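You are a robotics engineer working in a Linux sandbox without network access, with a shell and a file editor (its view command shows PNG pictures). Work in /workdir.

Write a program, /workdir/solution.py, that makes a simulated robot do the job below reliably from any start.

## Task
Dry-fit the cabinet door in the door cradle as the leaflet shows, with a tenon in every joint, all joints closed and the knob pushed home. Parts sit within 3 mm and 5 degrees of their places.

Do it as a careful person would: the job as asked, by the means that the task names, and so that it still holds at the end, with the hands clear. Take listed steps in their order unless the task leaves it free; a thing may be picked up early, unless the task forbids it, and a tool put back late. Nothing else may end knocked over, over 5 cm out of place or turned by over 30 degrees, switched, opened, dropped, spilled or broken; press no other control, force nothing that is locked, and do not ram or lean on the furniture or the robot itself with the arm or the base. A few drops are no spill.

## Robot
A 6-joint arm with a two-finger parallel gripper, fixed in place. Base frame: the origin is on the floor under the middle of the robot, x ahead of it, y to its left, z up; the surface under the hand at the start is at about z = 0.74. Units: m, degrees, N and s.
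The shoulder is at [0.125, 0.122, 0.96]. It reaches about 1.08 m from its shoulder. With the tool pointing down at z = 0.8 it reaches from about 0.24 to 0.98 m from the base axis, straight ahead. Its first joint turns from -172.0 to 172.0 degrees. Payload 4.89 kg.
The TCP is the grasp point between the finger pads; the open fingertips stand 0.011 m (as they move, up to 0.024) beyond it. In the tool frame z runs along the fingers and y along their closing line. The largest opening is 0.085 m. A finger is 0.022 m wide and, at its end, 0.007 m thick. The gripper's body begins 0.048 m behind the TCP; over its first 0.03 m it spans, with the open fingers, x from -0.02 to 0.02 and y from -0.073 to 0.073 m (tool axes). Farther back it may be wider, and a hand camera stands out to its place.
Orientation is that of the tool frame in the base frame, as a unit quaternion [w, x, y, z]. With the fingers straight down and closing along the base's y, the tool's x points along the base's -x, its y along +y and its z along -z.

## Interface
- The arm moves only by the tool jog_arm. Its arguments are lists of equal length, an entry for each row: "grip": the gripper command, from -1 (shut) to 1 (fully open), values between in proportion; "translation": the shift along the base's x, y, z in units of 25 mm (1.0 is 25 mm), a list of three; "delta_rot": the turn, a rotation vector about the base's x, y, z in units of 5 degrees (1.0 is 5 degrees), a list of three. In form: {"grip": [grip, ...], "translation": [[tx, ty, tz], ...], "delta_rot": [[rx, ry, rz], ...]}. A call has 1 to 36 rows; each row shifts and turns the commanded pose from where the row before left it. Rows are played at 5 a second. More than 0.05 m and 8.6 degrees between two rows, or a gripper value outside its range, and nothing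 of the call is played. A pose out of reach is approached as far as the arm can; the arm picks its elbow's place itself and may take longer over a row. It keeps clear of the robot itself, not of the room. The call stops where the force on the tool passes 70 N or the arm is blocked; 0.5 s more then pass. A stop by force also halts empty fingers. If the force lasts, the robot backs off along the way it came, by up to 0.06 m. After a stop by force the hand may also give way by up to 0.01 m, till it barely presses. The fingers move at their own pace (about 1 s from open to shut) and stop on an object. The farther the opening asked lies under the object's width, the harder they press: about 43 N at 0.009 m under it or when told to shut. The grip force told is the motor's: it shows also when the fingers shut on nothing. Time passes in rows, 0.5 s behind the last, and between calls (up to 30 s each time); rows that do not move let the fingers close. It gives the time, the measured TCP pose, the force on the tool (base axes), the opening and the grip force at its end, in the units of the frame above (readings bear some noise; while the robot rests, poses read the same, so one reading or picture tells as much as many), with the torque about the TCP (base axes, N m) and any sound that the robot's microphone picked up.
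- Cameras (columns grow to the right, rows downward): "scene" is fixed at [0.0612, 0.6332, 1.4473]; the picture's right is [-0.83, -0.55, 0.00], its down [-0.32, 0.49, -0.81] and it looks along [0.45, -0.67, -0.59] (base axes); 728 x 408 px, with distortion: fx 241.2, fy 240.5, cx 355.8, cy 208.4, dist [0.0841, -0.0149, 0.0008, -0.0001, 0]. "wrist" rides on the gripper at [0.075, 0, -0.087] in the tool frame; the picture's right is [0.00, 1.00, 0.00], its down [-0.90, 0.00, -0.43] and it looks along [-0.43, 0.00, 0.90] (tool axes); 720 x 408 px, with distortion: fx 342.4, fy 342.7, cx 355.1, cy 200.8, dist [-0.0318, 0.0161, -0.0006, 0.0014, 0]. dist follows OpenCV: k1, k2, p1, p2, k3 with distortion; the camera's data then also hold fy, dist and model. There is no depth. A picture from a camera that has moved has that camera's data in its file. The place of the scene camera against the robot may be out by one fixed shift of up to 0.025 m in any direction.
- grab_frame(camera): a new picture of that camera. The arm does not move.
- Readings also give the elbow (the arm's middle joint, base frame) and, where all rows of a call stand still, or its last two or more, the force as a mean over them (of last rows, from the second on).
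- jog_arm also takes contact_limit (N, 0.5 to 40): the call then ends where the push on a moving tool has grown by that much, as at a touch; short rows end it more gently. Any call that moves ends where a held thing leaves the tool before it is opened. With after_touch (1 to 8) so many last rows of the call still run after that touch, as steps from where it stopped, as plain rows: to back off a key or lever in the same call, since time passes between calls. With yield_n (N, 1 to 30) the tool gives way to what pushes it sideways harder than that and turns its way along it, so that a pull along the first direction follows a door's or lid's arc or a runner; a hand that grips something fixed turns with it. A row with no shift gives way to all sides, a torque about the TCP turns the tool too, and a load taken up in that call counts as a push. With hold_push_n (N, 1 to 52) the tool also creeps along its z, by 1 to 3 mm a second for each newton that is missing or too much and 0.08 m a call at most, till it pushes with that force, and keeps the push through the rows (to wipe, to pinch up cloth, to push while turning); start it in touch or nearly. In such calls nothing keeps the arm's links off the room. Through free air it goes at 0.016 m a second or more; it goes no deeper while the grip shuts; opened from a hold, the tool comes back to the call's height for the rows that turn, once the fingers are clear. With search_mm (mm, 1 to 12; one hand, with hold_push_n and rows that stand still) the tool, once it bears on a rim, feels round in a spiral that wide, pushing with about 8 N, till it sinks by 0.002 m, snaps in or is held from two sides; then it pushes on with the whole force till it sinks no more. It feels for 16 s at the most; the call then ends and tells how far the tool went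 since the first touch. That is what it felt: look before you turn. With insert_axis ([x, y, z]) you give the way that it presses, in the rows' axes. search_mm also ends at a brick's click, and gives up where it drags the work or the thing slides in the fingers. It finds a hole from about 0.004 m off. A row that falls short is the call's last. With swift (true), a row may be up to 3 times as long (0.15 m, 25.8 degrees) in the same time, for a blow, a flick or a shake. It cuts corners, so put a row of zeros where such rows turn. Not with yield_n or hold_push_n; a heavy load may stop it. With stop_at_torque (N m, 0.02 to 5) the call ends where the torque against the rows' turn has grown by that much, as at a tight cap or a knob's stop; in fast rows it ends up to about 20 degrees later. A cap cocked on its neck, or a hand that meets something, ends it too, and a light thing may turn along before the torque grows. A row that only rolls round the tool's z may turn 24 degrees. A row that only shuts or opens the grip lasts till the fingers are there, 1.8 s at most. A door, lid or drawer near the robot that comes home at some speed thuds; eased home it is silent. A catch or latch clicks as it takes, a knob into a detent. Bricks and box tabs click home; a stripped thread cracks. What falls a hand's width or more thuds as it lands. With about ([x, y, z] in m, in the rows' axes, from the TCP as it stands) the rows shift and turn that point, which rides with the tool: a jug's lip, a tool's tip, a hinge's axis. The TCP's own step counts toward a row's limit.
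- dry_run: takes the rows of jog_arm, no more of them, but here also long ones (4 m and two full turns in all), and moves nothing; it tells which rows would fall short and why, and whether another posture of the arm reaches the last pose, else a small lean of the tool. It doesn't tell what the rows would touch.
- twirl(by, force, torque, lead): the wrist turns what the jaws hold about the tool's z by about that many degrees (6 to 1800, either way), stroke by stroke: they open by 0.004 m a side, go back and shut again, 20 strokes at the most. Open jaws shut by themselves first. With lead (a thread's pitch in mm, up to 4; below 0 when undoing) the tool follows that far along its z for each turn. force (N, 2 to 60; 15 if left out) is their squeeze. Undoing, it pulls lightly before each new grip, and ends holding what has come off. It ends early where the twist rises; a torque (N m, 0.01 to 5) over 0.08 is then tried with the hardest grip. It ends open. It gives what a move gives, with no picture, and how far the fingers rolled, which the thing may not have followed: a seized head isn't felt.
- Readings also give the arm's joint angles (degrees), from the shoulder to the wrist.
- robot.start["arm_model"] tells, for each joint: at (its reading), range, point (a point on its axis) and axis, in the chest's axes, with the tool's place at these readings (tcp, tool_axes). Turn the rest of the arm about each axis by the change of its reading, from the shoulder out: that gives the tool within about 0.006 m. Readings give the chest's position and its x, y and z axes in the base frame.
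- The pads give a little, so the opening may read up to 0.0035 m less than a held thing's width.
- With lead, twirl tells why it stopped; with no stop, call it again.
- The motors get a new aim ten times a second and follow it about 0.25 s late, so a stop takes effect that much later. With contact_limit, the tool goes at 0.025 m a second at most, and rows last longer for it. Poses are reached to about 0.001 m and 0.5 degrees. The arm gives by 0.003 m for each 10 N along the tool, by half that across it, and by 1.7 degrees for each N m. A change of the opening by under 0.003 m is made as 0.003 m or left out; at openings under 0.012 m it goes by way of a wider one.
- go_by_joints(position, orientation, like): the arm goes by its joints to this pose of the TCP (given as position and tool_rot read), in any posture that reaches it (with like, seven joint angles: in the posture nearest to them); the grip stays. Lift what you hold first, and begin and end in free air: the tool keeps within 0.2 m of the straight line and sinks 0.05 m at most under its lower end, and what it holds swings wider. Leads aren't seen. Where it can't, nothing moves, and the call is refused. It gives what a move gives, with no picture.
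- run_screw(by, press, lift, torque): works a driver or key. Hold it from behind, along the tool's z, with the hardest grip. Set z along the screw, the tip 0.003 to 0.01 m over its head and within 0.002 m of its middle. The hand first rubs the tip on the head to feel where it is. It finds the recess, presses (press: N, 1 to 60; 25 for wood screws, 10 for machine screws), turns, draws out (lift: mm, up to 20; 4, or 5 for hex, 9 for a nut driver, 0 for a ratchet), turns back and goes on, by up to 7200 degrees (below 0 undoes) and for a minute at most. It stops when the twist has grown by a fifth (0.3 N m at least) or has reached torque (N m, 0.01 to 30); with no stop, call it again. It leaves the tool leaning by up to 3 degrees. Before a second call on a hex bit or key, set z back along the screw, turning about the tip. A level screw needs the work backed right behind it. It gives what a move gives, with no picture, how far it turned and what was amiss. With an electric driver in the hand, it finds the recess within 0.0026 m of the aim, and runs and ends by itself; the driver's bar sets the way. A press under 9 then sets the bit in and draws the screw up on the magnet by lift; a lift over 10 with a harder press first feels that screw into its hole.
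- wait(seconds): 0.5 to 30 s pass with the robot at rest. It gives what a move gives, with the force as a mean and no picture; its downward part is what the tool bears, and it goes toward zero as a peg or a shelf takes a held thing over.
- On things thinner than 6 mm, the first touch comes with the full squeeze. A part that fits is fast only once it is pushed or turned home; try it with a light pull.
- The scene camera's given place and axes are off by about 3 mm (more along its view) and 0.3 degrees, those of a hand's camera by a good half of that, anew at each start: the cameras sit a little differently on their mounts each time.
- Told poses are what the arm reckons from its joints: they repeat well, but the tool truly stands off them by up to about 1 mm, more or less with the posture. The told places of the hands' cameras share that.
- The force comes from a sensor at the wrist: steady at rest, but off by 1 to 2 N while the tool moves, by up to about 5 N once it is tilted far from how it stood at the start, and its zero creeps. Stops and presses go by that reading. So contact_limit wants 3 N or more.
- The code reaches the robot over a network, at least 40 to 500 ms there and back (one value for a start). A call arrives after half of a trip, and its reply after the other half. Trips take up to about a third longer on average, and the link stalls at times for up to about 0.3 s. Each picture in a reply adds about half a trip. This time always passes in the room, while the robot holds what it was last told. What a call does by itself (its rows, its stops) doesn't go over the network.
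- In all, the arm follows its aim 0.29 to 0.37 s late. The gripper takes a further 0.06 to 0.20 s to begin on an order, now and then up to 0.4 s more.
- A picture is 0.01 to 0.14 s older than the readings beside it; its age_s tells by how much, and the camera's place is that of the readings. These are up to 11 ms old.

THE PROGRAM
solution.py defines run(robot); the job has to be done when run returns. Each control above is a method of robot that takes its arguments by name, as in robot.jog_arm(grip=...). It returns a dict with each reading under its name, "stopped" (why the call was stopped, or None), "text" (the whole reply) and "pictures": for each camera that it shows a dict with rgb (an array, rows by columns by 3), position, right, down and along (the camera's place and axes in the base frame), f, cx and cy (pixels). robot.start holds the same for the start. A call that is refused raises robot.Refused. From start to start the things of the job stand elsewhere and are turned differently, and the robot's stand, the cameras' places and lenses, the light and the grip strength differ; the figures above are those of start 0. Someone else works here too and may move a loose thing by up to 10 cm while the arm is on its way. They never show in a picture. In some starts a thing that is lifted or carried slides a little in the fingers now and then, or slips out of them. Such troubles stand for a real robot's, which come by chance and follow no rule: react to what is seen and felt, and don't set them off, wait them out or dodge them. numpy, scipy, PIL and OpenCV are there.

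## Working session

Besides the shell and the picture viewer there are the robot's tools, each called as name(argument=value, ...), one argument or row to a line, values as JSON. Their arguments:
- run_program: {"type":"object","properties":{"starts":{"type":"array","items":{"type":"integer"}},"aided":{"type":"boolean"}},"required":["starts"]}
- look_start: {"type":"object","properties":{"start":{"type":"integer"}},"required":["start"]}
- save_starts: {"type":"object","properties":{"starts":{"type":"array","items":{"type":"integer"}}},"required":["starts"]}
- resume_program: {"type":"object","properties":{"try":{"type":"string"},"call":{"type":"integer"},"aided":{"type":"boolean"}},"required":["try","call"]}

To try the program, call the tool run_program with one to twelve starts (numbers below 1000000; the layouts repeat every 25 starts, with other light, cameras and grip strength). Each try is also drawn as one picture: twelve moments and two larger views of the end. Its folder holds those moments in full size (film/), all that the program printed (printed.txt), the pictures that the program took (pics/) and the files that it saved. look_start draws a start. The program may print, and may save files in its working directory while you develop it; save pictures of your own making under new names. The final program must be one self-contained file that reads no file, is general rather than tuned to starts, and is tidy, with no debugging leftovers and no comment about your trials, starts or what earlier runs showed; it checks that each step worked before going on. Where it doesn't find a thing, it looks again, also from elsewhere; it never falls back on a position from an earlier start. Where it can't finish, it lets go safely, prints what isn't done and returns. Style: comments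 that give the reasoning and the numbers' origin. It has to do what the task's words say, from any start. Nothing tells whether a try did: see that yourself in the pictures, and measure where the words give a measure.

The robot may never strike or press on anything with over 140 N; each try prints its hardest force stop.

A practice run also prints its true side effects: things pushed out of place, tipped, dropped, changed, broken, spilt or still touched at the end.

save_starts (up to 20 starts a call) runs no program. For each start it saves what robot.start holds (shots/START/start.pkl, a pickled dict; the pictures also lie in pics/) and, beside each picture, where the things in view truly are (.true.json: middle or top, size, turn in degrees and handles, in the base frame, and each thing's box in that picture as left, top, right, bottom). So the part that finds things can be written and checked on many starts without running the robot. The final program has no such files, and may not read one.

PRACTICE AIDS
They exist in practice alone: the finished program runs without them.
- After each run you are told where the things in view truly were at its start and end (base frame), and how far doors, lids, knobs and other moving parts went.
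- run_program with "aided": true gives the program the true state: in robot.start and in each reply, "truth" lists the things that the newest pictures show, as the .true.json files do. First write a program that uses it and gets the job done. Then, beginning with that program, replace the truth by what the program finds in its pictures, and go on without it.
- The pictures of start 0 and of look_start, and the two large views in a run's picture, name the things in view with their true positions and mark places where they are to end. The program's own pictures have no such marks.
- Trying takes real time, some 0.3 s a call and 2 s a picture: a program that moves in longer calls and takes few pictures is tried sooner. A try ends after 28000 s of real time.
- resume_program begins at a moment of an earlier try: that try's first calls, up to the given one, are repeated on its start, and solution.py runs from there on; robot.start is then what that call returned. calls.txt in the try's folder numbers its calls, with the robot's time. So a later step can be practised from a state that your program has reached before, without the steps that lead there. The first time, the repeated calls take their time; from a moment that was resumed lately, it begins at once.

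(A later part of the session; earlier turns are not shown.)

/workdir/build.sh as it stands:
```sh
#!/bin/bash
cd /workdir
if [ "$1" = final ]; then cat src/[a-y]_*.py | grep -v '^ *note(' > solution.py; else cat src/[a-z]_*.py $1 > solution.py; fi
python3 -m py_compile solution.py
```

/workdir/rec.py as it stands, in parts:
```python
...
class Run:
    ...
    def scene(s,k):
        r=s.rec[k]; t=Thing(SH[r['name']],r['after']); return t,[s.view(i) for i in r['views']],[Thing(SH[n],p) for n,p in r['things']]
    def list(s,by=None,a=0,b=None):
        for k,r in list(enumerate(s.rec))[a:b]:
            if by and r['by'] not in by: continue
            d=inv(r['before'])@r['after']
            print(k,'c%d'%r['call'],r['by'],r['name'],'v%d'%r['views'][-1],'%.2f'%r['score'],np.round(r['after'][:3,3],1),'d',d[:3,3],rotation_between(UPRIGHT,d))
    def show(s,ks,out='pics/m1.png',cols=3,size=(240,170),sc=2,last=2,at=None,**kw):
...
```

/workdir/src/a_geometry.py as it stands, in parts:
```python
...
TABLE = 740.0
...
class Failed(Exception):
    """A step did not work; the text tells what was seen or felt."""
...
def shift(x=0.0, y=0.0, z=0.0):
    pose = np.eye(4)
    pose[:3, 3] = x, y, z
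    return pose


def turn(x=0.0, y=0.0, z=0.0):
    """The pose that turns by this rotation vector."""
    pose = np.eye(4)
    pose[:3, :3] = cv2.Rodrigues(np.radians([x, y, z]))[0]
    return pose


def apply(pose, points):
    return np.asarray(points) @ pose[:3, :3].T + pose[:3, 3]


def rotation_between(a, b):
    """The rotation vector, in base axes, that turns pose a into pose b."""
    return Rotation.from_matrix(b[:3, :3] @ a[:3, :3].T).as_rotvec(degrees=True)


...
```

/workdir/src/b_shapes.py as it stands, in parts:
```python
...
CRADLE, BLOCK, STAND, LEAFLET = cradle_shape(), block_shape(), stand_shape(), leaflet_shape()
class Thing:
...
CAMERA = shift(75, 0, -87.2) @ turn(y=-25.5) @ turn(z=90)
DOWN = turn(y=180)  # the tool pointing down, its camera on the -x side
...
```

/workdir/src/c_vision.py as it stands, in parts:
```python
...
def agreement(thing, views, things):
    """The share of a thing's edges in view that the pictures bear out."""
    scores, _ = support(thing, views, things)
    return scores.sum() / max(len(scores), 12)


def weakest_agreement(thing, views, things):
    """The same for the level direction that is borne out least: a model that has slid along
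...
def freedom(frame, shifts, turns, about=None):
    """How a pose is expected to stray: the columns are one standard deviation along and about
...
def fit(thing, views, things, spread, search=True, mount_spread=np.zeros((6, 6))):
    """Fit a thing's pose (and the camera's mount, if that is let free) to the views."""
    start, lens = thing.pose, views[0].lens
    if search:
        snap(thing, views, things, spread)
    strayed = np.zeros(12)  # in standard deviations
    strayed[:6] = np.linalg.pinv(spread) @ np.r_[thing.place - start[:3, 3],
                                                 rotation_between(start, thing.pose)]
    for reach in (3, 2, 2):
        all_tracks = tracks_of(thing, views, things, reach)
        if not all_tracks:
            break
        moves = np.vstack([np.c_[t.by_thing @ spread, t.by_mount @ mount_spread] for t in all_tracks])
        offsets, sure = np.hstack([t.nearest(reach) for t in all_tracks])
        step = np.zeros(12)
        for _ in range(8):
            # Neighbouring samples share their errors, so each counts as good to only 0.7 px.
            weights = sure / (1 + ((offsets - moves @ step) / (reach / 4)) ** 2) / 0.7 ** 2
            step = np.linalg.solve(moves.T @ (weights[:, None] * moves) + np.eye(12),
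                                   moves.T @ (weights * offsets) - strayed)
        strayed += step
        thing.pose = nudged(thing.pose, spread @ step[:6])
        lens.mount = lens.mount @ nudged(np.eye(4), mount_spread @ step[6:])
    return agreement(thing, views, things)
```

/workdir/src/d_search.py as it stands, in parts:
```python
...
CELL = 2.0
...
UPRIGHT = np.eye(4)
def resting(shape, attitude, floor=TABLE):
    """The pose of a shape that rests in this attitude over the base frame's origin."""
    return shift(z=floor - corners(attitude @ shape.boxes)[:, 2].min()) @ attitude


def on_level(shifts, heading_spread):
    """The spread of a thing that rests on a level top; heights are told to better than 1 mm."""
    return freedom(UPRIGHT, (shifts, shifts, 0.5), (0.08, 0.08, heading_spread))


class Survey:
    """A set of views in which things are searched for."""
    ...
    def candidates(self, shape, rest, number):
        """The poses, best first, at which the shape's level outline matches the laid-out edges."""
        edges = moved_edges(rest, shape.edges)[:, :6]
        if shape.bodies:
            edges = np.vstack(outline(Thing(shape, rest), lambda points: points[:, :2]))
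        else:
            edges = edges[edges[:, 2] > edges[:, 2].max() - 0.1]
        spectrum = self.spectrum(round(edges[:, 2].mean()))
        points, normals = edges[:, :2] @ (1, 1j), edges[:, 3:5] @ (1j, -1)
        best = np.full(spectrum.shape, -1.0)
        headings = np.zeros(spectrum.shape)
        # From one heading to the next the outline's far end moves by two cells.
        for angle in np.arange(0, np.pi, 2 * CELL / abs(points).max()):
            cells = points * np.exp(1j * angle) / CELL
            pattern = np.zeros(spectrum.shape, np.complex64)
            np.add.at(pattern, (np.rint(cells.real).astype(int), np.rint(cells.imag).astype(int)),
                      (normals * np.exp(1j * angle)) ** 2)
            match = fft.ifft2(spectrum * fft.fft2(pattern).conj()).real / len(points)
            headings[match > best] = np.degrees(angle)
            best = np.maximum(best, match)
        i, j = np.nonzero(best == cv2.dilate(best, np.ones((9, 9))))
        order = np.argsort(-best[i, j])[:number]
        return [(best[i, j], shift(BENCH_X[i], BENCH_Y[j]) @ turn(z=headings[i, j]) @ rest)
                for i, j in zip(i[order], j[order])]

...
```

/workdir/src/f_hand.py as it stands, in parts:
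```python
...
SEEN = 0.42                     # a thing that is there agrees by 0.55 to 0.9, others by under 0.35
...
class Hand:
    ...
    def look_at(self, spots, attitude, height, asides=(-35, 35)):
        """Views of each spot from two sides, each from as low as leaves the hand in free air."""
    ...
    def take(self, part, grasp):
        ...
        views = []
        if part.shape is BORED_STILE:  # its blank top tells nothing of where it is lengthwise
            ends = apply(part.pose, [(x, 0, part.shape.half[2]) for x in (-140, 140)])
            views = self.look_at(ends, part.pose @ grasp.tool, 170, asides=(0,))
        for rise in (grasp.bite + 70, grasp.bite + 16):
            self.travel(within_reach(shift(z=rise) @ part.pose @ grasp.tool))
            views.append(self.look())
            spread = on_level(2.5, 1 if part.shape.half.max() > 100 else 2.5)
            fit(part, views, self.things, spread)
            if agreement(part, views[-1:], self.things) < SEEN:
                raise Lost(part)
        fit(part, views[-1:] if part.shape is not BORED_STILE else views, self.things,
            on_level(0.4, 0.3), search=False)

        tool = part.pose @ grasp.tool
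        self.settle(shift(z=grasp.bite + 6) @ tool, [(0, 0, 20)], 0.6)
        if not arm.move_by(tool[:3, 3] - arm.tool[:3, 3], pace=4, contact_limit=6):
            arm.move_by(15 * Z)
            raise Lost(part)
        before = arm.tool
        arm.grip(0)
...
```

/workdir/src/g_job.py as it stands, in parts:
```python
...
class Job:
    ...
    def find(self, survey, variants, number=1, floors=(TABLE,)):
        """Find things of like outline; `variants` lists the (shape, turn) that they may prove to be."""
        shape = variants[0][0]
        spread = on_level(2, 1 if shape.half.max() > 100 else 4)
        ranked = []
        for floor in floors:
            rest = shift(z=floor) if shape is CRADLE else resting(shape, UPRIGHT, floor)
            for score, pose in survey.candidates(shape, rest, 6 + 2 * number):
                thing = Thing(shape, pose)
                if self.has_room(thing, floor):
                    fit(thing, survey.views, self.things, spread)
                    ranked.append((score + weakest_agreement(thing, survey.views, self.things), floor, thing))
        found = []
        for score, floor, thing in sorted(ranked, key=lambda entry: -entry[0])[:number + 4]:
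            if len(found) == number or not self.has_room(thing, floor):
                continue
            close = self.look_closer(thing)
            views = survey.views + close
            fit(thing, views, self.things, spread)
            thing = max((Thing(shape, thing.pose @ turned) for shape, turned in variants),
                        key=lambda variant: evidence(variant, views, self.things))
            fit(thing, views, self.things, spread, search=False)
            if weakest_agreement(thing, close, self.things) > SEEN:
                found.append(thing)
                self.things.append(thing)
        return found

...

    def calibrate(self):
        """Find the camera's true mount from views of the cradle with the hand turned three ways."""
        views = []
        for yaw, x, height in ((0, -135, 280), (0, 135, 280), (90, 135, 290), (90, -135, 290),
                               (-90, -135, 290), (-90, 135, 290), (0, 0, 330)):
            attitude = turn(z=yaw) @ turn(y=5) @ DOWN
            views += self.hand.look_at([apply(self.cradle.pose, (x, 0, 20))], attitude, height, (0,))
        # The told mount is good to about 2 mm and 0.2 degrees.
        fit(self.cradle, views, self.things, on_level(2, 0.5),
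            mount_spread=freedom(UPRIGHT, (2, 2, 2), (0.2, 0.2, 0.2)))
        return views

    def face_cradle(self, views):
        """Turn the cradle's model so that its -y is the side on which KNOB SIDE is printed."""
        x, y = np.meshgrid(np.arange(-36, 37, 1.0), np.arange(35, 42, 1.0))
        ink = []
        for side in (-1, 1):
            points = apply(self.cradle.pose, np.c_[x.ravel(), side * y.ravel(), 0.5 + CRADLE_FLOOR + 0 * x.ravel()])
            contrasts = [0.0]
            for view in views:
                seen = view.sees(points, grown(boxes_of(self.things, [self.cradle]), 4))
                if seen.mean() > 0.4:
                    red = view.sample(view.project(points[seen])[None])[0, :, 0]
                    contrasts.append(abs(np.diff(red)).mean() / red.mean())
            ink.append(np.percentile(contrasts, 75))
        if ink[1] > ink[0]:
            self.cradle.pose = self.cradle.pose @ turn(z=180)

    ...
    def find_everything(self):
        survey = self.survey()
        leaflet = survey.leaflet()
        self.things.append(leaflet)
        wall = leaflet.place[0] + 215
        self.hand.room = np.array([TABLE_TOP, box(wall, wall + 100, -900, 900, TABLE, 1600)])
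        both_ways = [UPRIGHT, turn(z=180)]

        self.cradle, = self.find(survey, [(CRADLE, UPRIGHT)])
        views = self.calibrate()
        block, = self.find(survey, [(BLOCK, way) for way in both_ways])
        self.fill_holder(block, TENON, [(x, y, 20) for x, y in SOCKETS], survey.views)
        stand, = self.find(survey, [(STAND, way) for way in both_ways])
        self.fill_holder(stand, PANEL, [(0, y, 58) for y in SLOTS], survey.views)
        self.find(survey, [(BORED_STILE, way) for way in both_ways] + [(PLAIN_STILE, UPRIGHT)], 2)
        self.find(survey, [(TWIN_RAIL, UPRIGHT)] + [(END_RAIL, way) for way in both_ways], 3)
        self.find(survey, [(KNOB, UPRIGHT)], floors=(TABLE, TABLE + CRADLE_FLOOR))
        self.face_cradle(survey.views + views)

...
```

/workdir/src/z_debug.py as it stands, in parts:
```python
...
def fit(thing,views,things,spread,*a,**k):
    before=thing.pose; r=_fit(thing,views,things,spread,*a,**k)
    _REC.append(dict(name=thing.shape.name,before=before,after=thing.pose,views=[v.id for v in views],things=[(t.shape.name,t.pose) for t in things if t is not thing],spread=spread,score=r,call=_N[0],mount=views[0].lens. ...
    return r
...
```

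View /workdir/pics/m1.png

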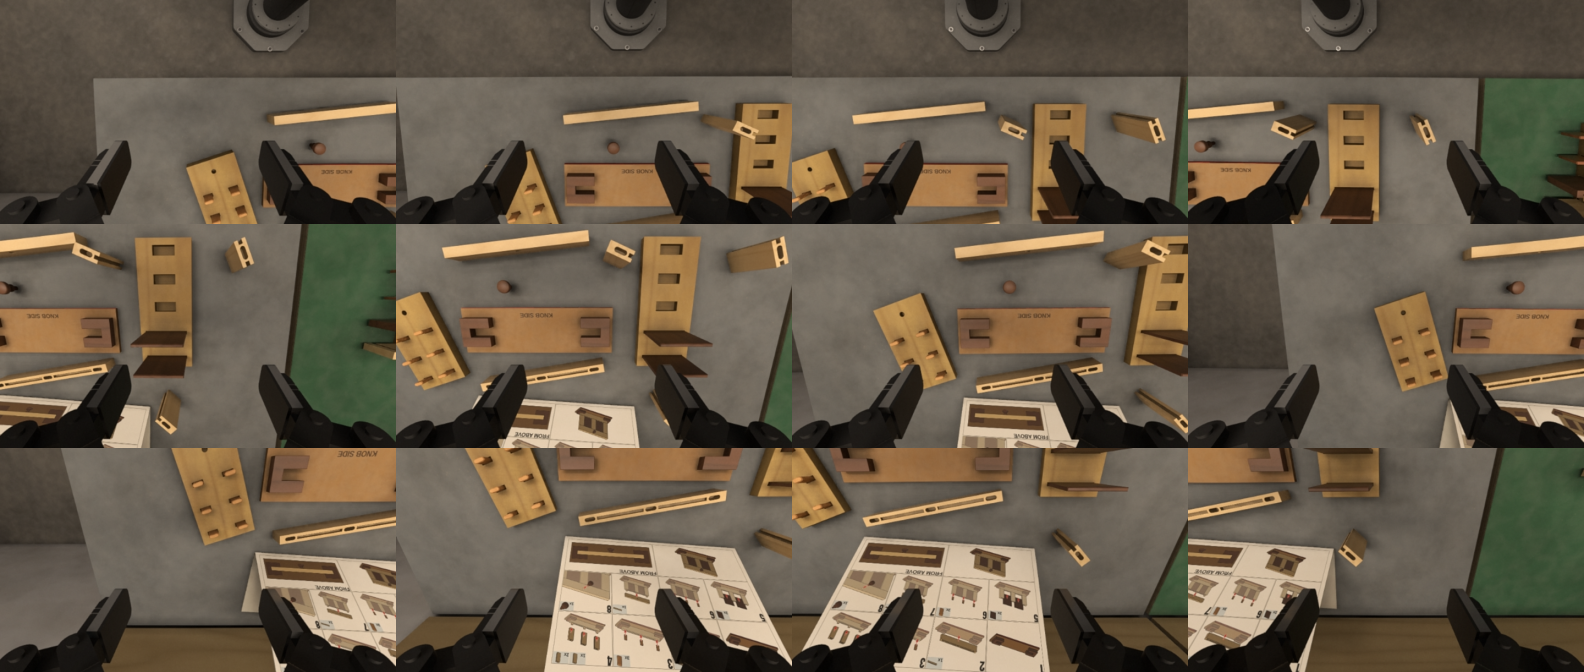

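```bash
cd /workdir && python3 - <<'E'
s=open('src/d_search.py').read()
s=s.replace('''def on_level(shifts, heading_spread):
    """The spread of a thing that rests on a level top; heights are told to better than 1 mm."""
    return freedom(UPRIGHT, (shifts, shifts, 0.5), (0.08, 0.08, heading_spread))''','''def on_level(shifts, heading_spread, rise=0.0):
    """The spread of a thing that rests on a level top, whose height is known to `rise`."""
    return freedom(UPRIGHT, (shifts, shifts, rise), (0, 0, heading_spread))''')
s=s.replace('''        for angle in np.arange(0, np.pi, 2 * CELL / abs(points).max()):''','''        for angle in np.arange(0, np.pi * (1 + (shape is STAND)), 2 * CELL / abs(points).max()):''')
s=s.replace("        # From one heading to the next the outline's far end moves by two cells.\n","        # From one heading to the next the outline's far end moves by two cells.  Only the stand\n        # looks much different after half a turn.\n")
open('src/d_search.py','w').write(s)
s=open('src/g_job.py').read()
s=s.replace("spread = on_level(2, 1 if shape.half.max() > 100 else 4)","spread = on_level(2, 1 if shape.half.max() > 100 else 4, rise=2.0 * (shape is CRADLE))")
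s=s.replace("        # The told mount is good","        self.cradle.pose[2, 3] = TABLE\n        # The told mount is good")
s=s.replace("stand, = self.find(survey, [(STAND, way) for way in both_ways])","stand, = self.find(survey, [(STAND, UPRIGHT)])")
open('src/g_job.py','w').write(s)
s=open('src/f_hand.py').read()
s=s.replace("on_level(0.4, 0.3), search=False)","on_level(0.4, 0.3, 0.3), search=False)")
s=s.replace("2.5)\n            fit(part, views, self.things, spread)","2.5, 0.3)\n            fit(part, views, self.things, spread)")
open('src/f_hand.py','w').write(s)
E
./build.sh
```

```text
(no output)
```

run_program(
  starts=[25],
  aided=true,
)

```text
start 25: the program ran to its end; ended at 77 s after 67 calls; force stops 0; side effects: none; picture: runs/016_start25/film.png
truly, at the start (base frame, m): plain door stile middle [0.817, -0.089, 0.762], turned 100.0 degrees; bored door stile middle [0.524, -0.125, 0.762], turned 96.0 degrees; door end rail middle [0.55, 0.08, 0.795], turned 67.0 degrees; beech tenon middle [0.706, -0.358, 0.772], turned -71.0 degrees; beech tenon middle [0.779, -0.401, 0.772], turned -71.0 degrees; twin-grooved rail middle [0.551, 0.352, 0.795], turned -156.0 degrees; beech tenon middle [0.727, -0.419, 0.772], turned -71.0 degrees; beech tenon middle [0.81, -0.323, 0.772], turned -71.0 degrees; door end rail middle [0.893, 0.206, 0.795], turned -136.0 degrees; beech tenon middle [0.758, -0.341, 0.772], turned -71.0 degrees; beech tenon middle [0.831, -0.384, 0.772], turned -71.0 degrees; walnut door panel middle [0.71, 0.2, 0.81], turned -90.0 degrees; walnut door panel middle [0.77, 0.2, 0.81], turned -90.0 degrees; walnut door knob middle [0.607, -0.161, 0.76], turned 156.0 degrees; rail stand middle [0.65,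 0.2, 0.752], turned -90.0 degrees
truly, at the end (base frame, m): plain door stile middle [0.817, -0.089, 0.762], turned 100.0 degrees; bored door stile middle [0.524, -0.125, 0.762], turned 96.0 degrees; door end rail middle [0.55, 0.08, 0.795], turned 67.0 degrees; beech tenon middle [0.706, -0.358, 0.772], turned -71.0 degrees; beech tenon middle [0.779, -0.401, 0.772], turned -71.0 degrees; twin-grooved rail middle [0.551, 0.352, 0.795], turned -156.0 degrees; beech tenon middle [0.727, -0.419, 0.772], turned -71.0 degrees; beech tenon middle [0.81, -0.323, 0.772], turned -71.0 degrees; door end rail middle [0.893, 0.206, 0.795], turned -136.0 degrees; beech tenon middle [0.758, -0.341, 0.772], turned -71.0 degrees; beech tenon middle [0.831, -0.384, 0.772], turned -71.0 degrees; walnut door panel middle [0.71, 0.2, 0.81], turned -90.0 degrees; walnut door panel middle [0.77, 0.2, 0.81], turned -90.0 degrees; walnut door knob middle [0.607, -0.161, 0.76], turned 156.0 degrees; cabinet door leaflet middle [1.001, -0.072, 0.873], turned -94.0 degrees; tenon block middle [0.74, -0.381, 0.752], turned -71.0 degrees
  ~~~~~~~~~~~~~~^^
  File "solution.py", line 1362, in run
    self.find_everything()
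    ~~~~~~~~~~~~~~~~~~~~^^
  File "solution.py", line 1243, in find_everything
    self.cradle, = self.find(survey, [(CRADLE, UPRIGHT)])
    ^^^^^^^^^^^^
ValueError: not enough values to unpack (expected 1, got 0)

cpu 5 seats 0
```

```bash
cd /workdir && cat runs/016*/log.txt | cut -c1-150 | head -120
```

```text
Traceback (most recent call last):
  File "solution.py", line 1411, in run
    try: (globals().get('experiment') or _run)(c)
         ~~~~~~~~~~~~~~~~~~~~~~~~~~~~~~~~~~~~~^^^
  File "solution.py", line 1374, in run
    Job(robot).run()
    ~~~~~~~~~~~~~~^^
  File "solution.py", line 1362, in run
    self.find_everything()
    ~~~~~~~~~~~~~~~~~~~~^^
  File "solution.py", line 1243, in find_everything
    self.cradle, = self.find(survey, [(CRADLE, UPRIGHT)])
    ^^^^^^^^^^^^
ValueError: not enough values to unpack (expected 1, got 0)
```

```bash
cd /workdir && python3 - <<'E'
from rec import *
r=Run('016'); r.list()
for k in (len(r.rec)-9,):
  pass
ks=[k for k,x in enumerate(r.rec) if len(x['views'])>12]
t,V,T=r.scene(ks[1]); print(weakest_agreement(t,V[-2:],T),agreement(t,V[-2:],T))
print(fit(t,V,T,on_level(2,1,2),mount_spread=freedom(UPRIGHT, (2, 2, 2), (0.2, 0.2, 0.2))),weakest_agreement(t,V[-2:],T)); m=inv(CAMERA)@V[0].lens.mount; print(m[:3,3],rotation_between(UPRIGHT,m))
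E
```

```text
0 c37 find cradle v11 0.78 [712.1 -98.9 738. ] d [ 1.05 -0.13 -2.05] [0.  0.  0.7]
1 c37 find cradle v11 0.36 [700.3 -97.9 738.7] d [ 0.15 -0.31 -1.3 ] [ 0.    0.   -0.02]
2 c37 find cradle v11 0.34 [756.8 -99.  738.8] d [-1.03  1.17 -1.22] [ 0.    0.   -0.59]
3 c37 find cradle v11 0.34 [716.2 177.9 738.5] d [ 1.71  3.95 -1.45] [0.   0.   1.68]
4 c37 find cradle v11 0.28 [ 767.9 -101.2  738.2] d [ 2.74  0.35 -1.84] [0.   0.   0.02]
5 c43 find cradle v13 0.74 [712.  -99.3 738.2] d [-0.32  0.18  0.26] [0.   0.   0.08]
6 c43 find cradle v13 0.74 [712.  -99.3 738.2] d [-0.    0.    0.01] [ 0.  0. -0.]
7 c49 find cradle v15 0.34 [700.3 -97.8 738.5] d [ 0.03 -0.02 -0.15] [0.   0.   0.02]
8 c49 find cradle v15 0.34 [700.4 -98.  738.4] d [-0.14 -0.05 -0.14] [ 0.    0.   -0.01]
9 c55 find cradle v17 0.33 [756.9 -99.2 738.7] d [-0.13 -0.07 -0.1 ] [0.   0.   0.04]
10 c55 find cradle v17 0.33 [756.9 -99.2 738.7] d [0.   0.01 0.01] [0.   0.   0.01]
11 c61 find cradle v19 0.33 [715.5 177.7 738.6] d [-0.21  0.62  0.04] [0.  0.  0.3]
12 c61 find cradle v19 0.33 [715.5 177.8 738.6] d [0.02 0.05 0.04] [0.   0.   0.02]
13 c67 find cradle v21 0.27 [ 767.8 -101.5  738.1] d [-0.26  0.09 -0.05] [0.   0.   0.14]
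14 c67 find cradle v21 0.27 [ 767.9 -101.5  738.1] d [ 0.01 -0.12 -0.01] [ 0.    0.   -0.04]
0.27832152941323907 0.6497377186918666
0.859286328959422 0.7978235895916138
[ 2.08 -1.66 -0.56] [ 0.03 -0.36  0.12]
```

```bash
cd /workdir && python3 - <<'E'
s=open('src/g_job.py').read()
s=s.replace("spread = on_level(2, 1 if shape.half.max() > 100 else 4, rise=2.0 * (shape is CRADLE))","spread = on_level(2, 1 if shape.half.max() > 100 else 4)")
s=s.replace('''            rest = shift(z=floor) if shape is CRADLE else resting(shape, UPRIGHT, floor)
            for score, pose in survey.candidates(shape, rest, 6 + 2 * number):''','''            for score, pose in survey.candidates(shape, resting(shape, UPRIGHT, floor), 6 + 2 * number):''')
a=s.index("    def calibrate(self):"); b=s.index("    def face_cradle")
s=s[:a]+'''    def find_cradle(self, survey):
        """Find the cradle, and from views of it with the hand turned three ways the camera's mount."""
        for _, pose in survey.candidates(CRADLE, shift(z=TABLE), 3):
            cradle, views = Thing(CRADLE, pose), []
            for yaw, x in ((0, -135), (0, 135), (90, 135), (90, -135), (-90, -135), (-90, 135)):
                attitude = turn(z=yaw) @ turn(y=5) @ DOWN
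                views += self.hand.look_at([apply(pose, (x, 0, 20))], attitude, 280, asides=(0,))
            # The told mount is good to about 2 mm and 0.25 degrees.
            mount_spread = freedom(UPRIGHT, (2, 2, 2), (0.25, 0.25, 0.25))
            self.arm.lens.mount = CAMERA
            fit(cradle, views, self.things, on_level(2, 0.5), mount_spread=mount_spread)
            if weakest_agreement(cradle, views, self.things) > SEEN:
                self.cradle = cradle
                self.things.append(cradle)
                return views
        raise Failed("the cradle was not found")

'''+s[b:]
s=s.replace('''        self.cradle, = self.find(survey, [(CRADLE, UPRIGHT)])
        views = self.calibrate()
''','''        views = self.find_cradle(survey)
        survey = Survey(survey.views + views)
''').replace("self.face_cradle(survey.views + views)","self.face_cradle(survey.views)")
open('src/g_job.py','w').write(s)
s=open('src/c_vision.py').read()
s=s.replace("    for reach in (3, 2, 2):","    for reach in (6, 4, 3, 2, 2) if mount_spread.any() else (3, 2, 2):")
open('src/c_vision.py','w').write(s)
E
./build.sh
```

```text
(no output)
```

run_program(
  starts=[25],
  aided=true,
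)

```text
start 25: the program ran to its end; ended at 312 s after 243 calls; force stops 0; side effects: pd hinge stile is still touched; picture: runs/017_start25/film.png
truly, at the start (base frame, m): plain door stile middle [0.817, -0.089, 0.762], turned 100.0 degrees; bored door stile middle [0.524, -0.125, 0.762], turned 96.0 degrees; door end rail middle [0.55, 0.08, 0.795], turned 67.0 degrees; beech tenon middle [0.706, -0.358, 0.772], turned -71.0 degrees; beech tenon middle [0.779, -0.401, 0.772], turned -71.0 degrees; twin-grooved rail middle [0.551, 0.352, 0.795], turned -156.0 degrees; beech tenon middle [0.727, -0.419, 0.772], turned -71.0 degrees; beech tenon middle [0.81, -0.323, 0.772], turned -71.0 degrees; door end rail middle [0.893, 0.206, 0.795], turned -136.0 degrees; beech tenon middle [0.758, -0.341, 0.772], turned -71.0 degrees; beech tenon middle [0.831, -0.384, 0.772], turned -71.0 degrees; walnut door panel middle [0.71, 0.2, 0.81], turned -90.0 degrees; walnut door panel middle [0.77, 0.2, 0.81], turned -90.0 degrees; walnut door knob middle [0.607, -0.161, 0.76], turned 156.0 degrees; rail stand middle [0.65, 0.2, 0.752], turned -90.0 degrees
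truly, at the end (base frame, m): plain door stile middle [0.709, -0.099, 0.786], turned -90.0 degrees; bored door stile middle [0.524, -0.125, 0.762], turned 96.0 degrees; door end rail middle [0.55, 0.08, 0.795], turned 67.0 degrees; beech tenon middle [0.706, -0.358, 0.772], turned -71.0 degrees; beech tenon middle [0.779, -0.401, 0.772], turned -71.0 degrees; twin-grooved rail middle [0.551, 0.352, 0.795], turned -156.0 degrees; beech tenon middle [0.727, -0.419, 0.772], turned -71.0 degrees; beech tenon middle [0.81, -0.323, 0.772], turned -71.0 degrees; beech tenon middle [0.758, -0.341, 0.772], turned -71.0 degrees; beech tenon middle [0.831, -0.384, 0.772], turned -71.0 degrees; walnut door knob middle [0.607, -0.161, 0.76], turned 156.0 degrees; cabinet door leaflet middle [1.001, -0.072, 0.873], turned -94.0 degrees; tenon block middle [0.74, -0.381, 0.752], turned -71.0 degrees; rail stand middle [0.65, 0.2, 0.752], turned -90.0 degrees
inv(self.cradle.pose @ seat.pose) @ goal)
    ~~~~~~~~~~~^^^^^^^^^^^^^^^^^^^^^^^^^^^^^^^^^^^^^^^^^^^^^^^^
  File "solution.py", line 1325, in insert
    raise Failed(f"the {seat.name} sticks {arm.tool[2, 3] - home:.0f} mm short of home")
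<run_path>.Failed: the plain stile sticks 12 mm short of home

cpu 20 seats 0
```

```bash
cd /workdir && cat runs/017*/log.txt | cut -c1-150 | head -120
```

```text
134 plan plain stile 1.64 (0, 24, np.float64(20.0))
182 probe (0, 0) [0.18 0.01 -0.42] [0.06 -0.29 1.33] [0.29 -0.29 0.10]
193 probe (0, 0.7) [0.18 -0.19 -0.42] [-0.19 -0.14 1.20] [-0.03 -0.26 -0.01]
194 probe (0, 0.7) [0.48 0.71 -1.12] [-0.83 -0.92 4.11] [0.03 -0.44 -0.06]
205 probe (0, -0.7) [-1.22 0.01 1.08] [0.19 -1.44 4.62] [-0.01 0.20 -0.03]
215 probe (0.8, 0) [-0.12 -0.99 -0.22] [-0.80 0.65 3.25] [-0.04 0.25 -0.02]
216 probe (0.8, 0) [-0.02 -1.09 -1.52] [0.60 1.19 3.83] [-0.16 0.17 0.01]
217 probe (0.8, 0) [-0.12 -0.89 -2.22] [1.04 2.12 4.42] [-0.04 0.26 0.05]
222 probe (-0.8, 0) [0.28 0.41 -0.92] [0.02 -1.32 0.59] [-0.05 -0.10 -0.11]
223 probe (-0.8, 0) [-0.02 0.71 -2.02] [0.33 -0.23 1.46] [0.04 -0.08 -0.07]
224 probe (-0.8, 0) [0.28 0.71 -3.82] [-0.11 -0.27 1.22] [-0.10 -0.01 -0.20]
225 down 11.88 [-0.20 -1.20 1.60 0.05 -0.04 0.01] True
228 down 11.88 [0.40 -1.00 0.90 0.30 0.03 -0.02] True
231 down 11.88 [1.60 -1.30 0.90 0.19 0.17 0.00] True
234 down 11.58 [0.60 -0.70 0.00 0.06 0.06 0.05] True
237 down 11.88 [0.70 -1.20 0.40 0.24 0.07 0.07] True
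240 down 11.68 [0.20 -1.50 0.60 0.25 0.02 -0.01] True
243 down 11.78 [3.50 -1.20 0.50 0.04 0.00 -0.01] True
Traceback (most recent call last):
  File "solution.py", line 1414, in run
    try: (globals().get('experiment') or _run)(c)
         ~~~~~~~~~~~~~~~~~~~~~~~~~~~~~~~~~~~~~^^^
  File "solution.py", line 1377, in run
    Job(robot).run()
    ~~~~~~~~~~~~~~^^
  File "solution.py", line 1367, in run
    self.fill(seat)
    ~~~~~~~~~^^^^^^
  File "solution.py", line 1359, in fill
    self.insert(seat, inv(self.cradle.pose @ seat.pose) @ goal)
    ~~~~~~~~~~~^^^^^^^^^^^^^^^^^^^^^^^^^^^^^^^^^^^^^^^^^^^^^^^^
  File "solution.py", line 1325, in insert
    raise Failed(f"the {seat.name} sticks {arm.tool[2, 3] - home:.0f} mm short of home")
<run_path>.Failed: the plain stile sticks 12 mm short of home
```

```bash
cd /workdir && python3 - <<'E'
from rec import *
r=Run('017'); r.list(by=('take','check_hold','sight','find_cradle')); m=inv(CAMERA)@r.R['mount']; print(m[:3,3],rotation_between(UPRIGHT,m))
k=len(r.rec)-1
r.show([k],cols=2,size=(720,408),sc=1,last=4)
E
tail -n 22 runs/017*/calls.txt | cut -c1-260 | head -6; ls runs/017*/film
```

```text
0 c55 find_cradle cradle v17 0.82 [ 709.8 -100.2  740. ] d [-0.25  2.17  0.  ] [0.   0.   0.64]
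68 c139 take plain stile v44 0.94 [816.6 -89.1 762.8] d [0.41 0.66 0.28] [ 0.    0.   -0.05]
69 c142 take plain stile v45 0.94 [816.5 -89.2 763.2] d [-0.08  0.08  0.46] [ 0.    0.   -0.02]
70 c142 take plain stile v45 0.96 [816.4 -89.2 763.4] d [0.   0.05 0.19] [ 0.    0.   -0.01]
71 c149 check_hold plain stile v46 0.91 [815.5 -89.2 785.4] d [0.04 0.77 0.23] [-0.07  0.13 -0.09]
72 c149 check_hold plain stile v46 0.91 [815.5 -89.2 785.3] d [0.02 0.77 0.21] [-0.07  0.28 -0.09]
73 c169 check_hold plain stile v49 0.94 [ 675.6 -288.9  834.7] d [-0.04 -0.02 -0.04] [-0.    0.02 -0.01]
74 c169 check_hold plain stile v49 0.94 [ 675.6 -288.9  834.7] d [-0.05 -0.02 -0.04] [-0.    0.04 -0.01]
75 c169 check_hold plain stile v50 0.95 [ 744.8 -289.9  836.1] d [ 0.   -0.02 -0.04] [-0.01  0.03 -0.01]
76 c169 check_hold plain stile v50 0.95 [ 744.8 -289.9  836. ] d [ 0.03 -0.02 -0.09] [-0.01  0.08 -0.01]
77 c169 sight cradle v50 0.80 [ 710.3 -100.6  740.5] d [0.34 0.45 0.49] [-0.15 -0.05  0.07]
[ 2.3   0.05 -2.54] [ 0.26 -0.49  0.06]
222 288.5 s jog_arm
223 289.9 s jog_arm
224 291.2 s jog_arm
225 292.8 s jog_arm
226 293.7 s jog_arm
227 294.6 s jog_arm
00_0s.png
01_19s.png
02_39s.png
03_70s.png
04_103s.png
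05_123s.png
06_140s.png
07_168s.png
08_198s.png
09_235s.png
10_276s.png
11_312s.png
```

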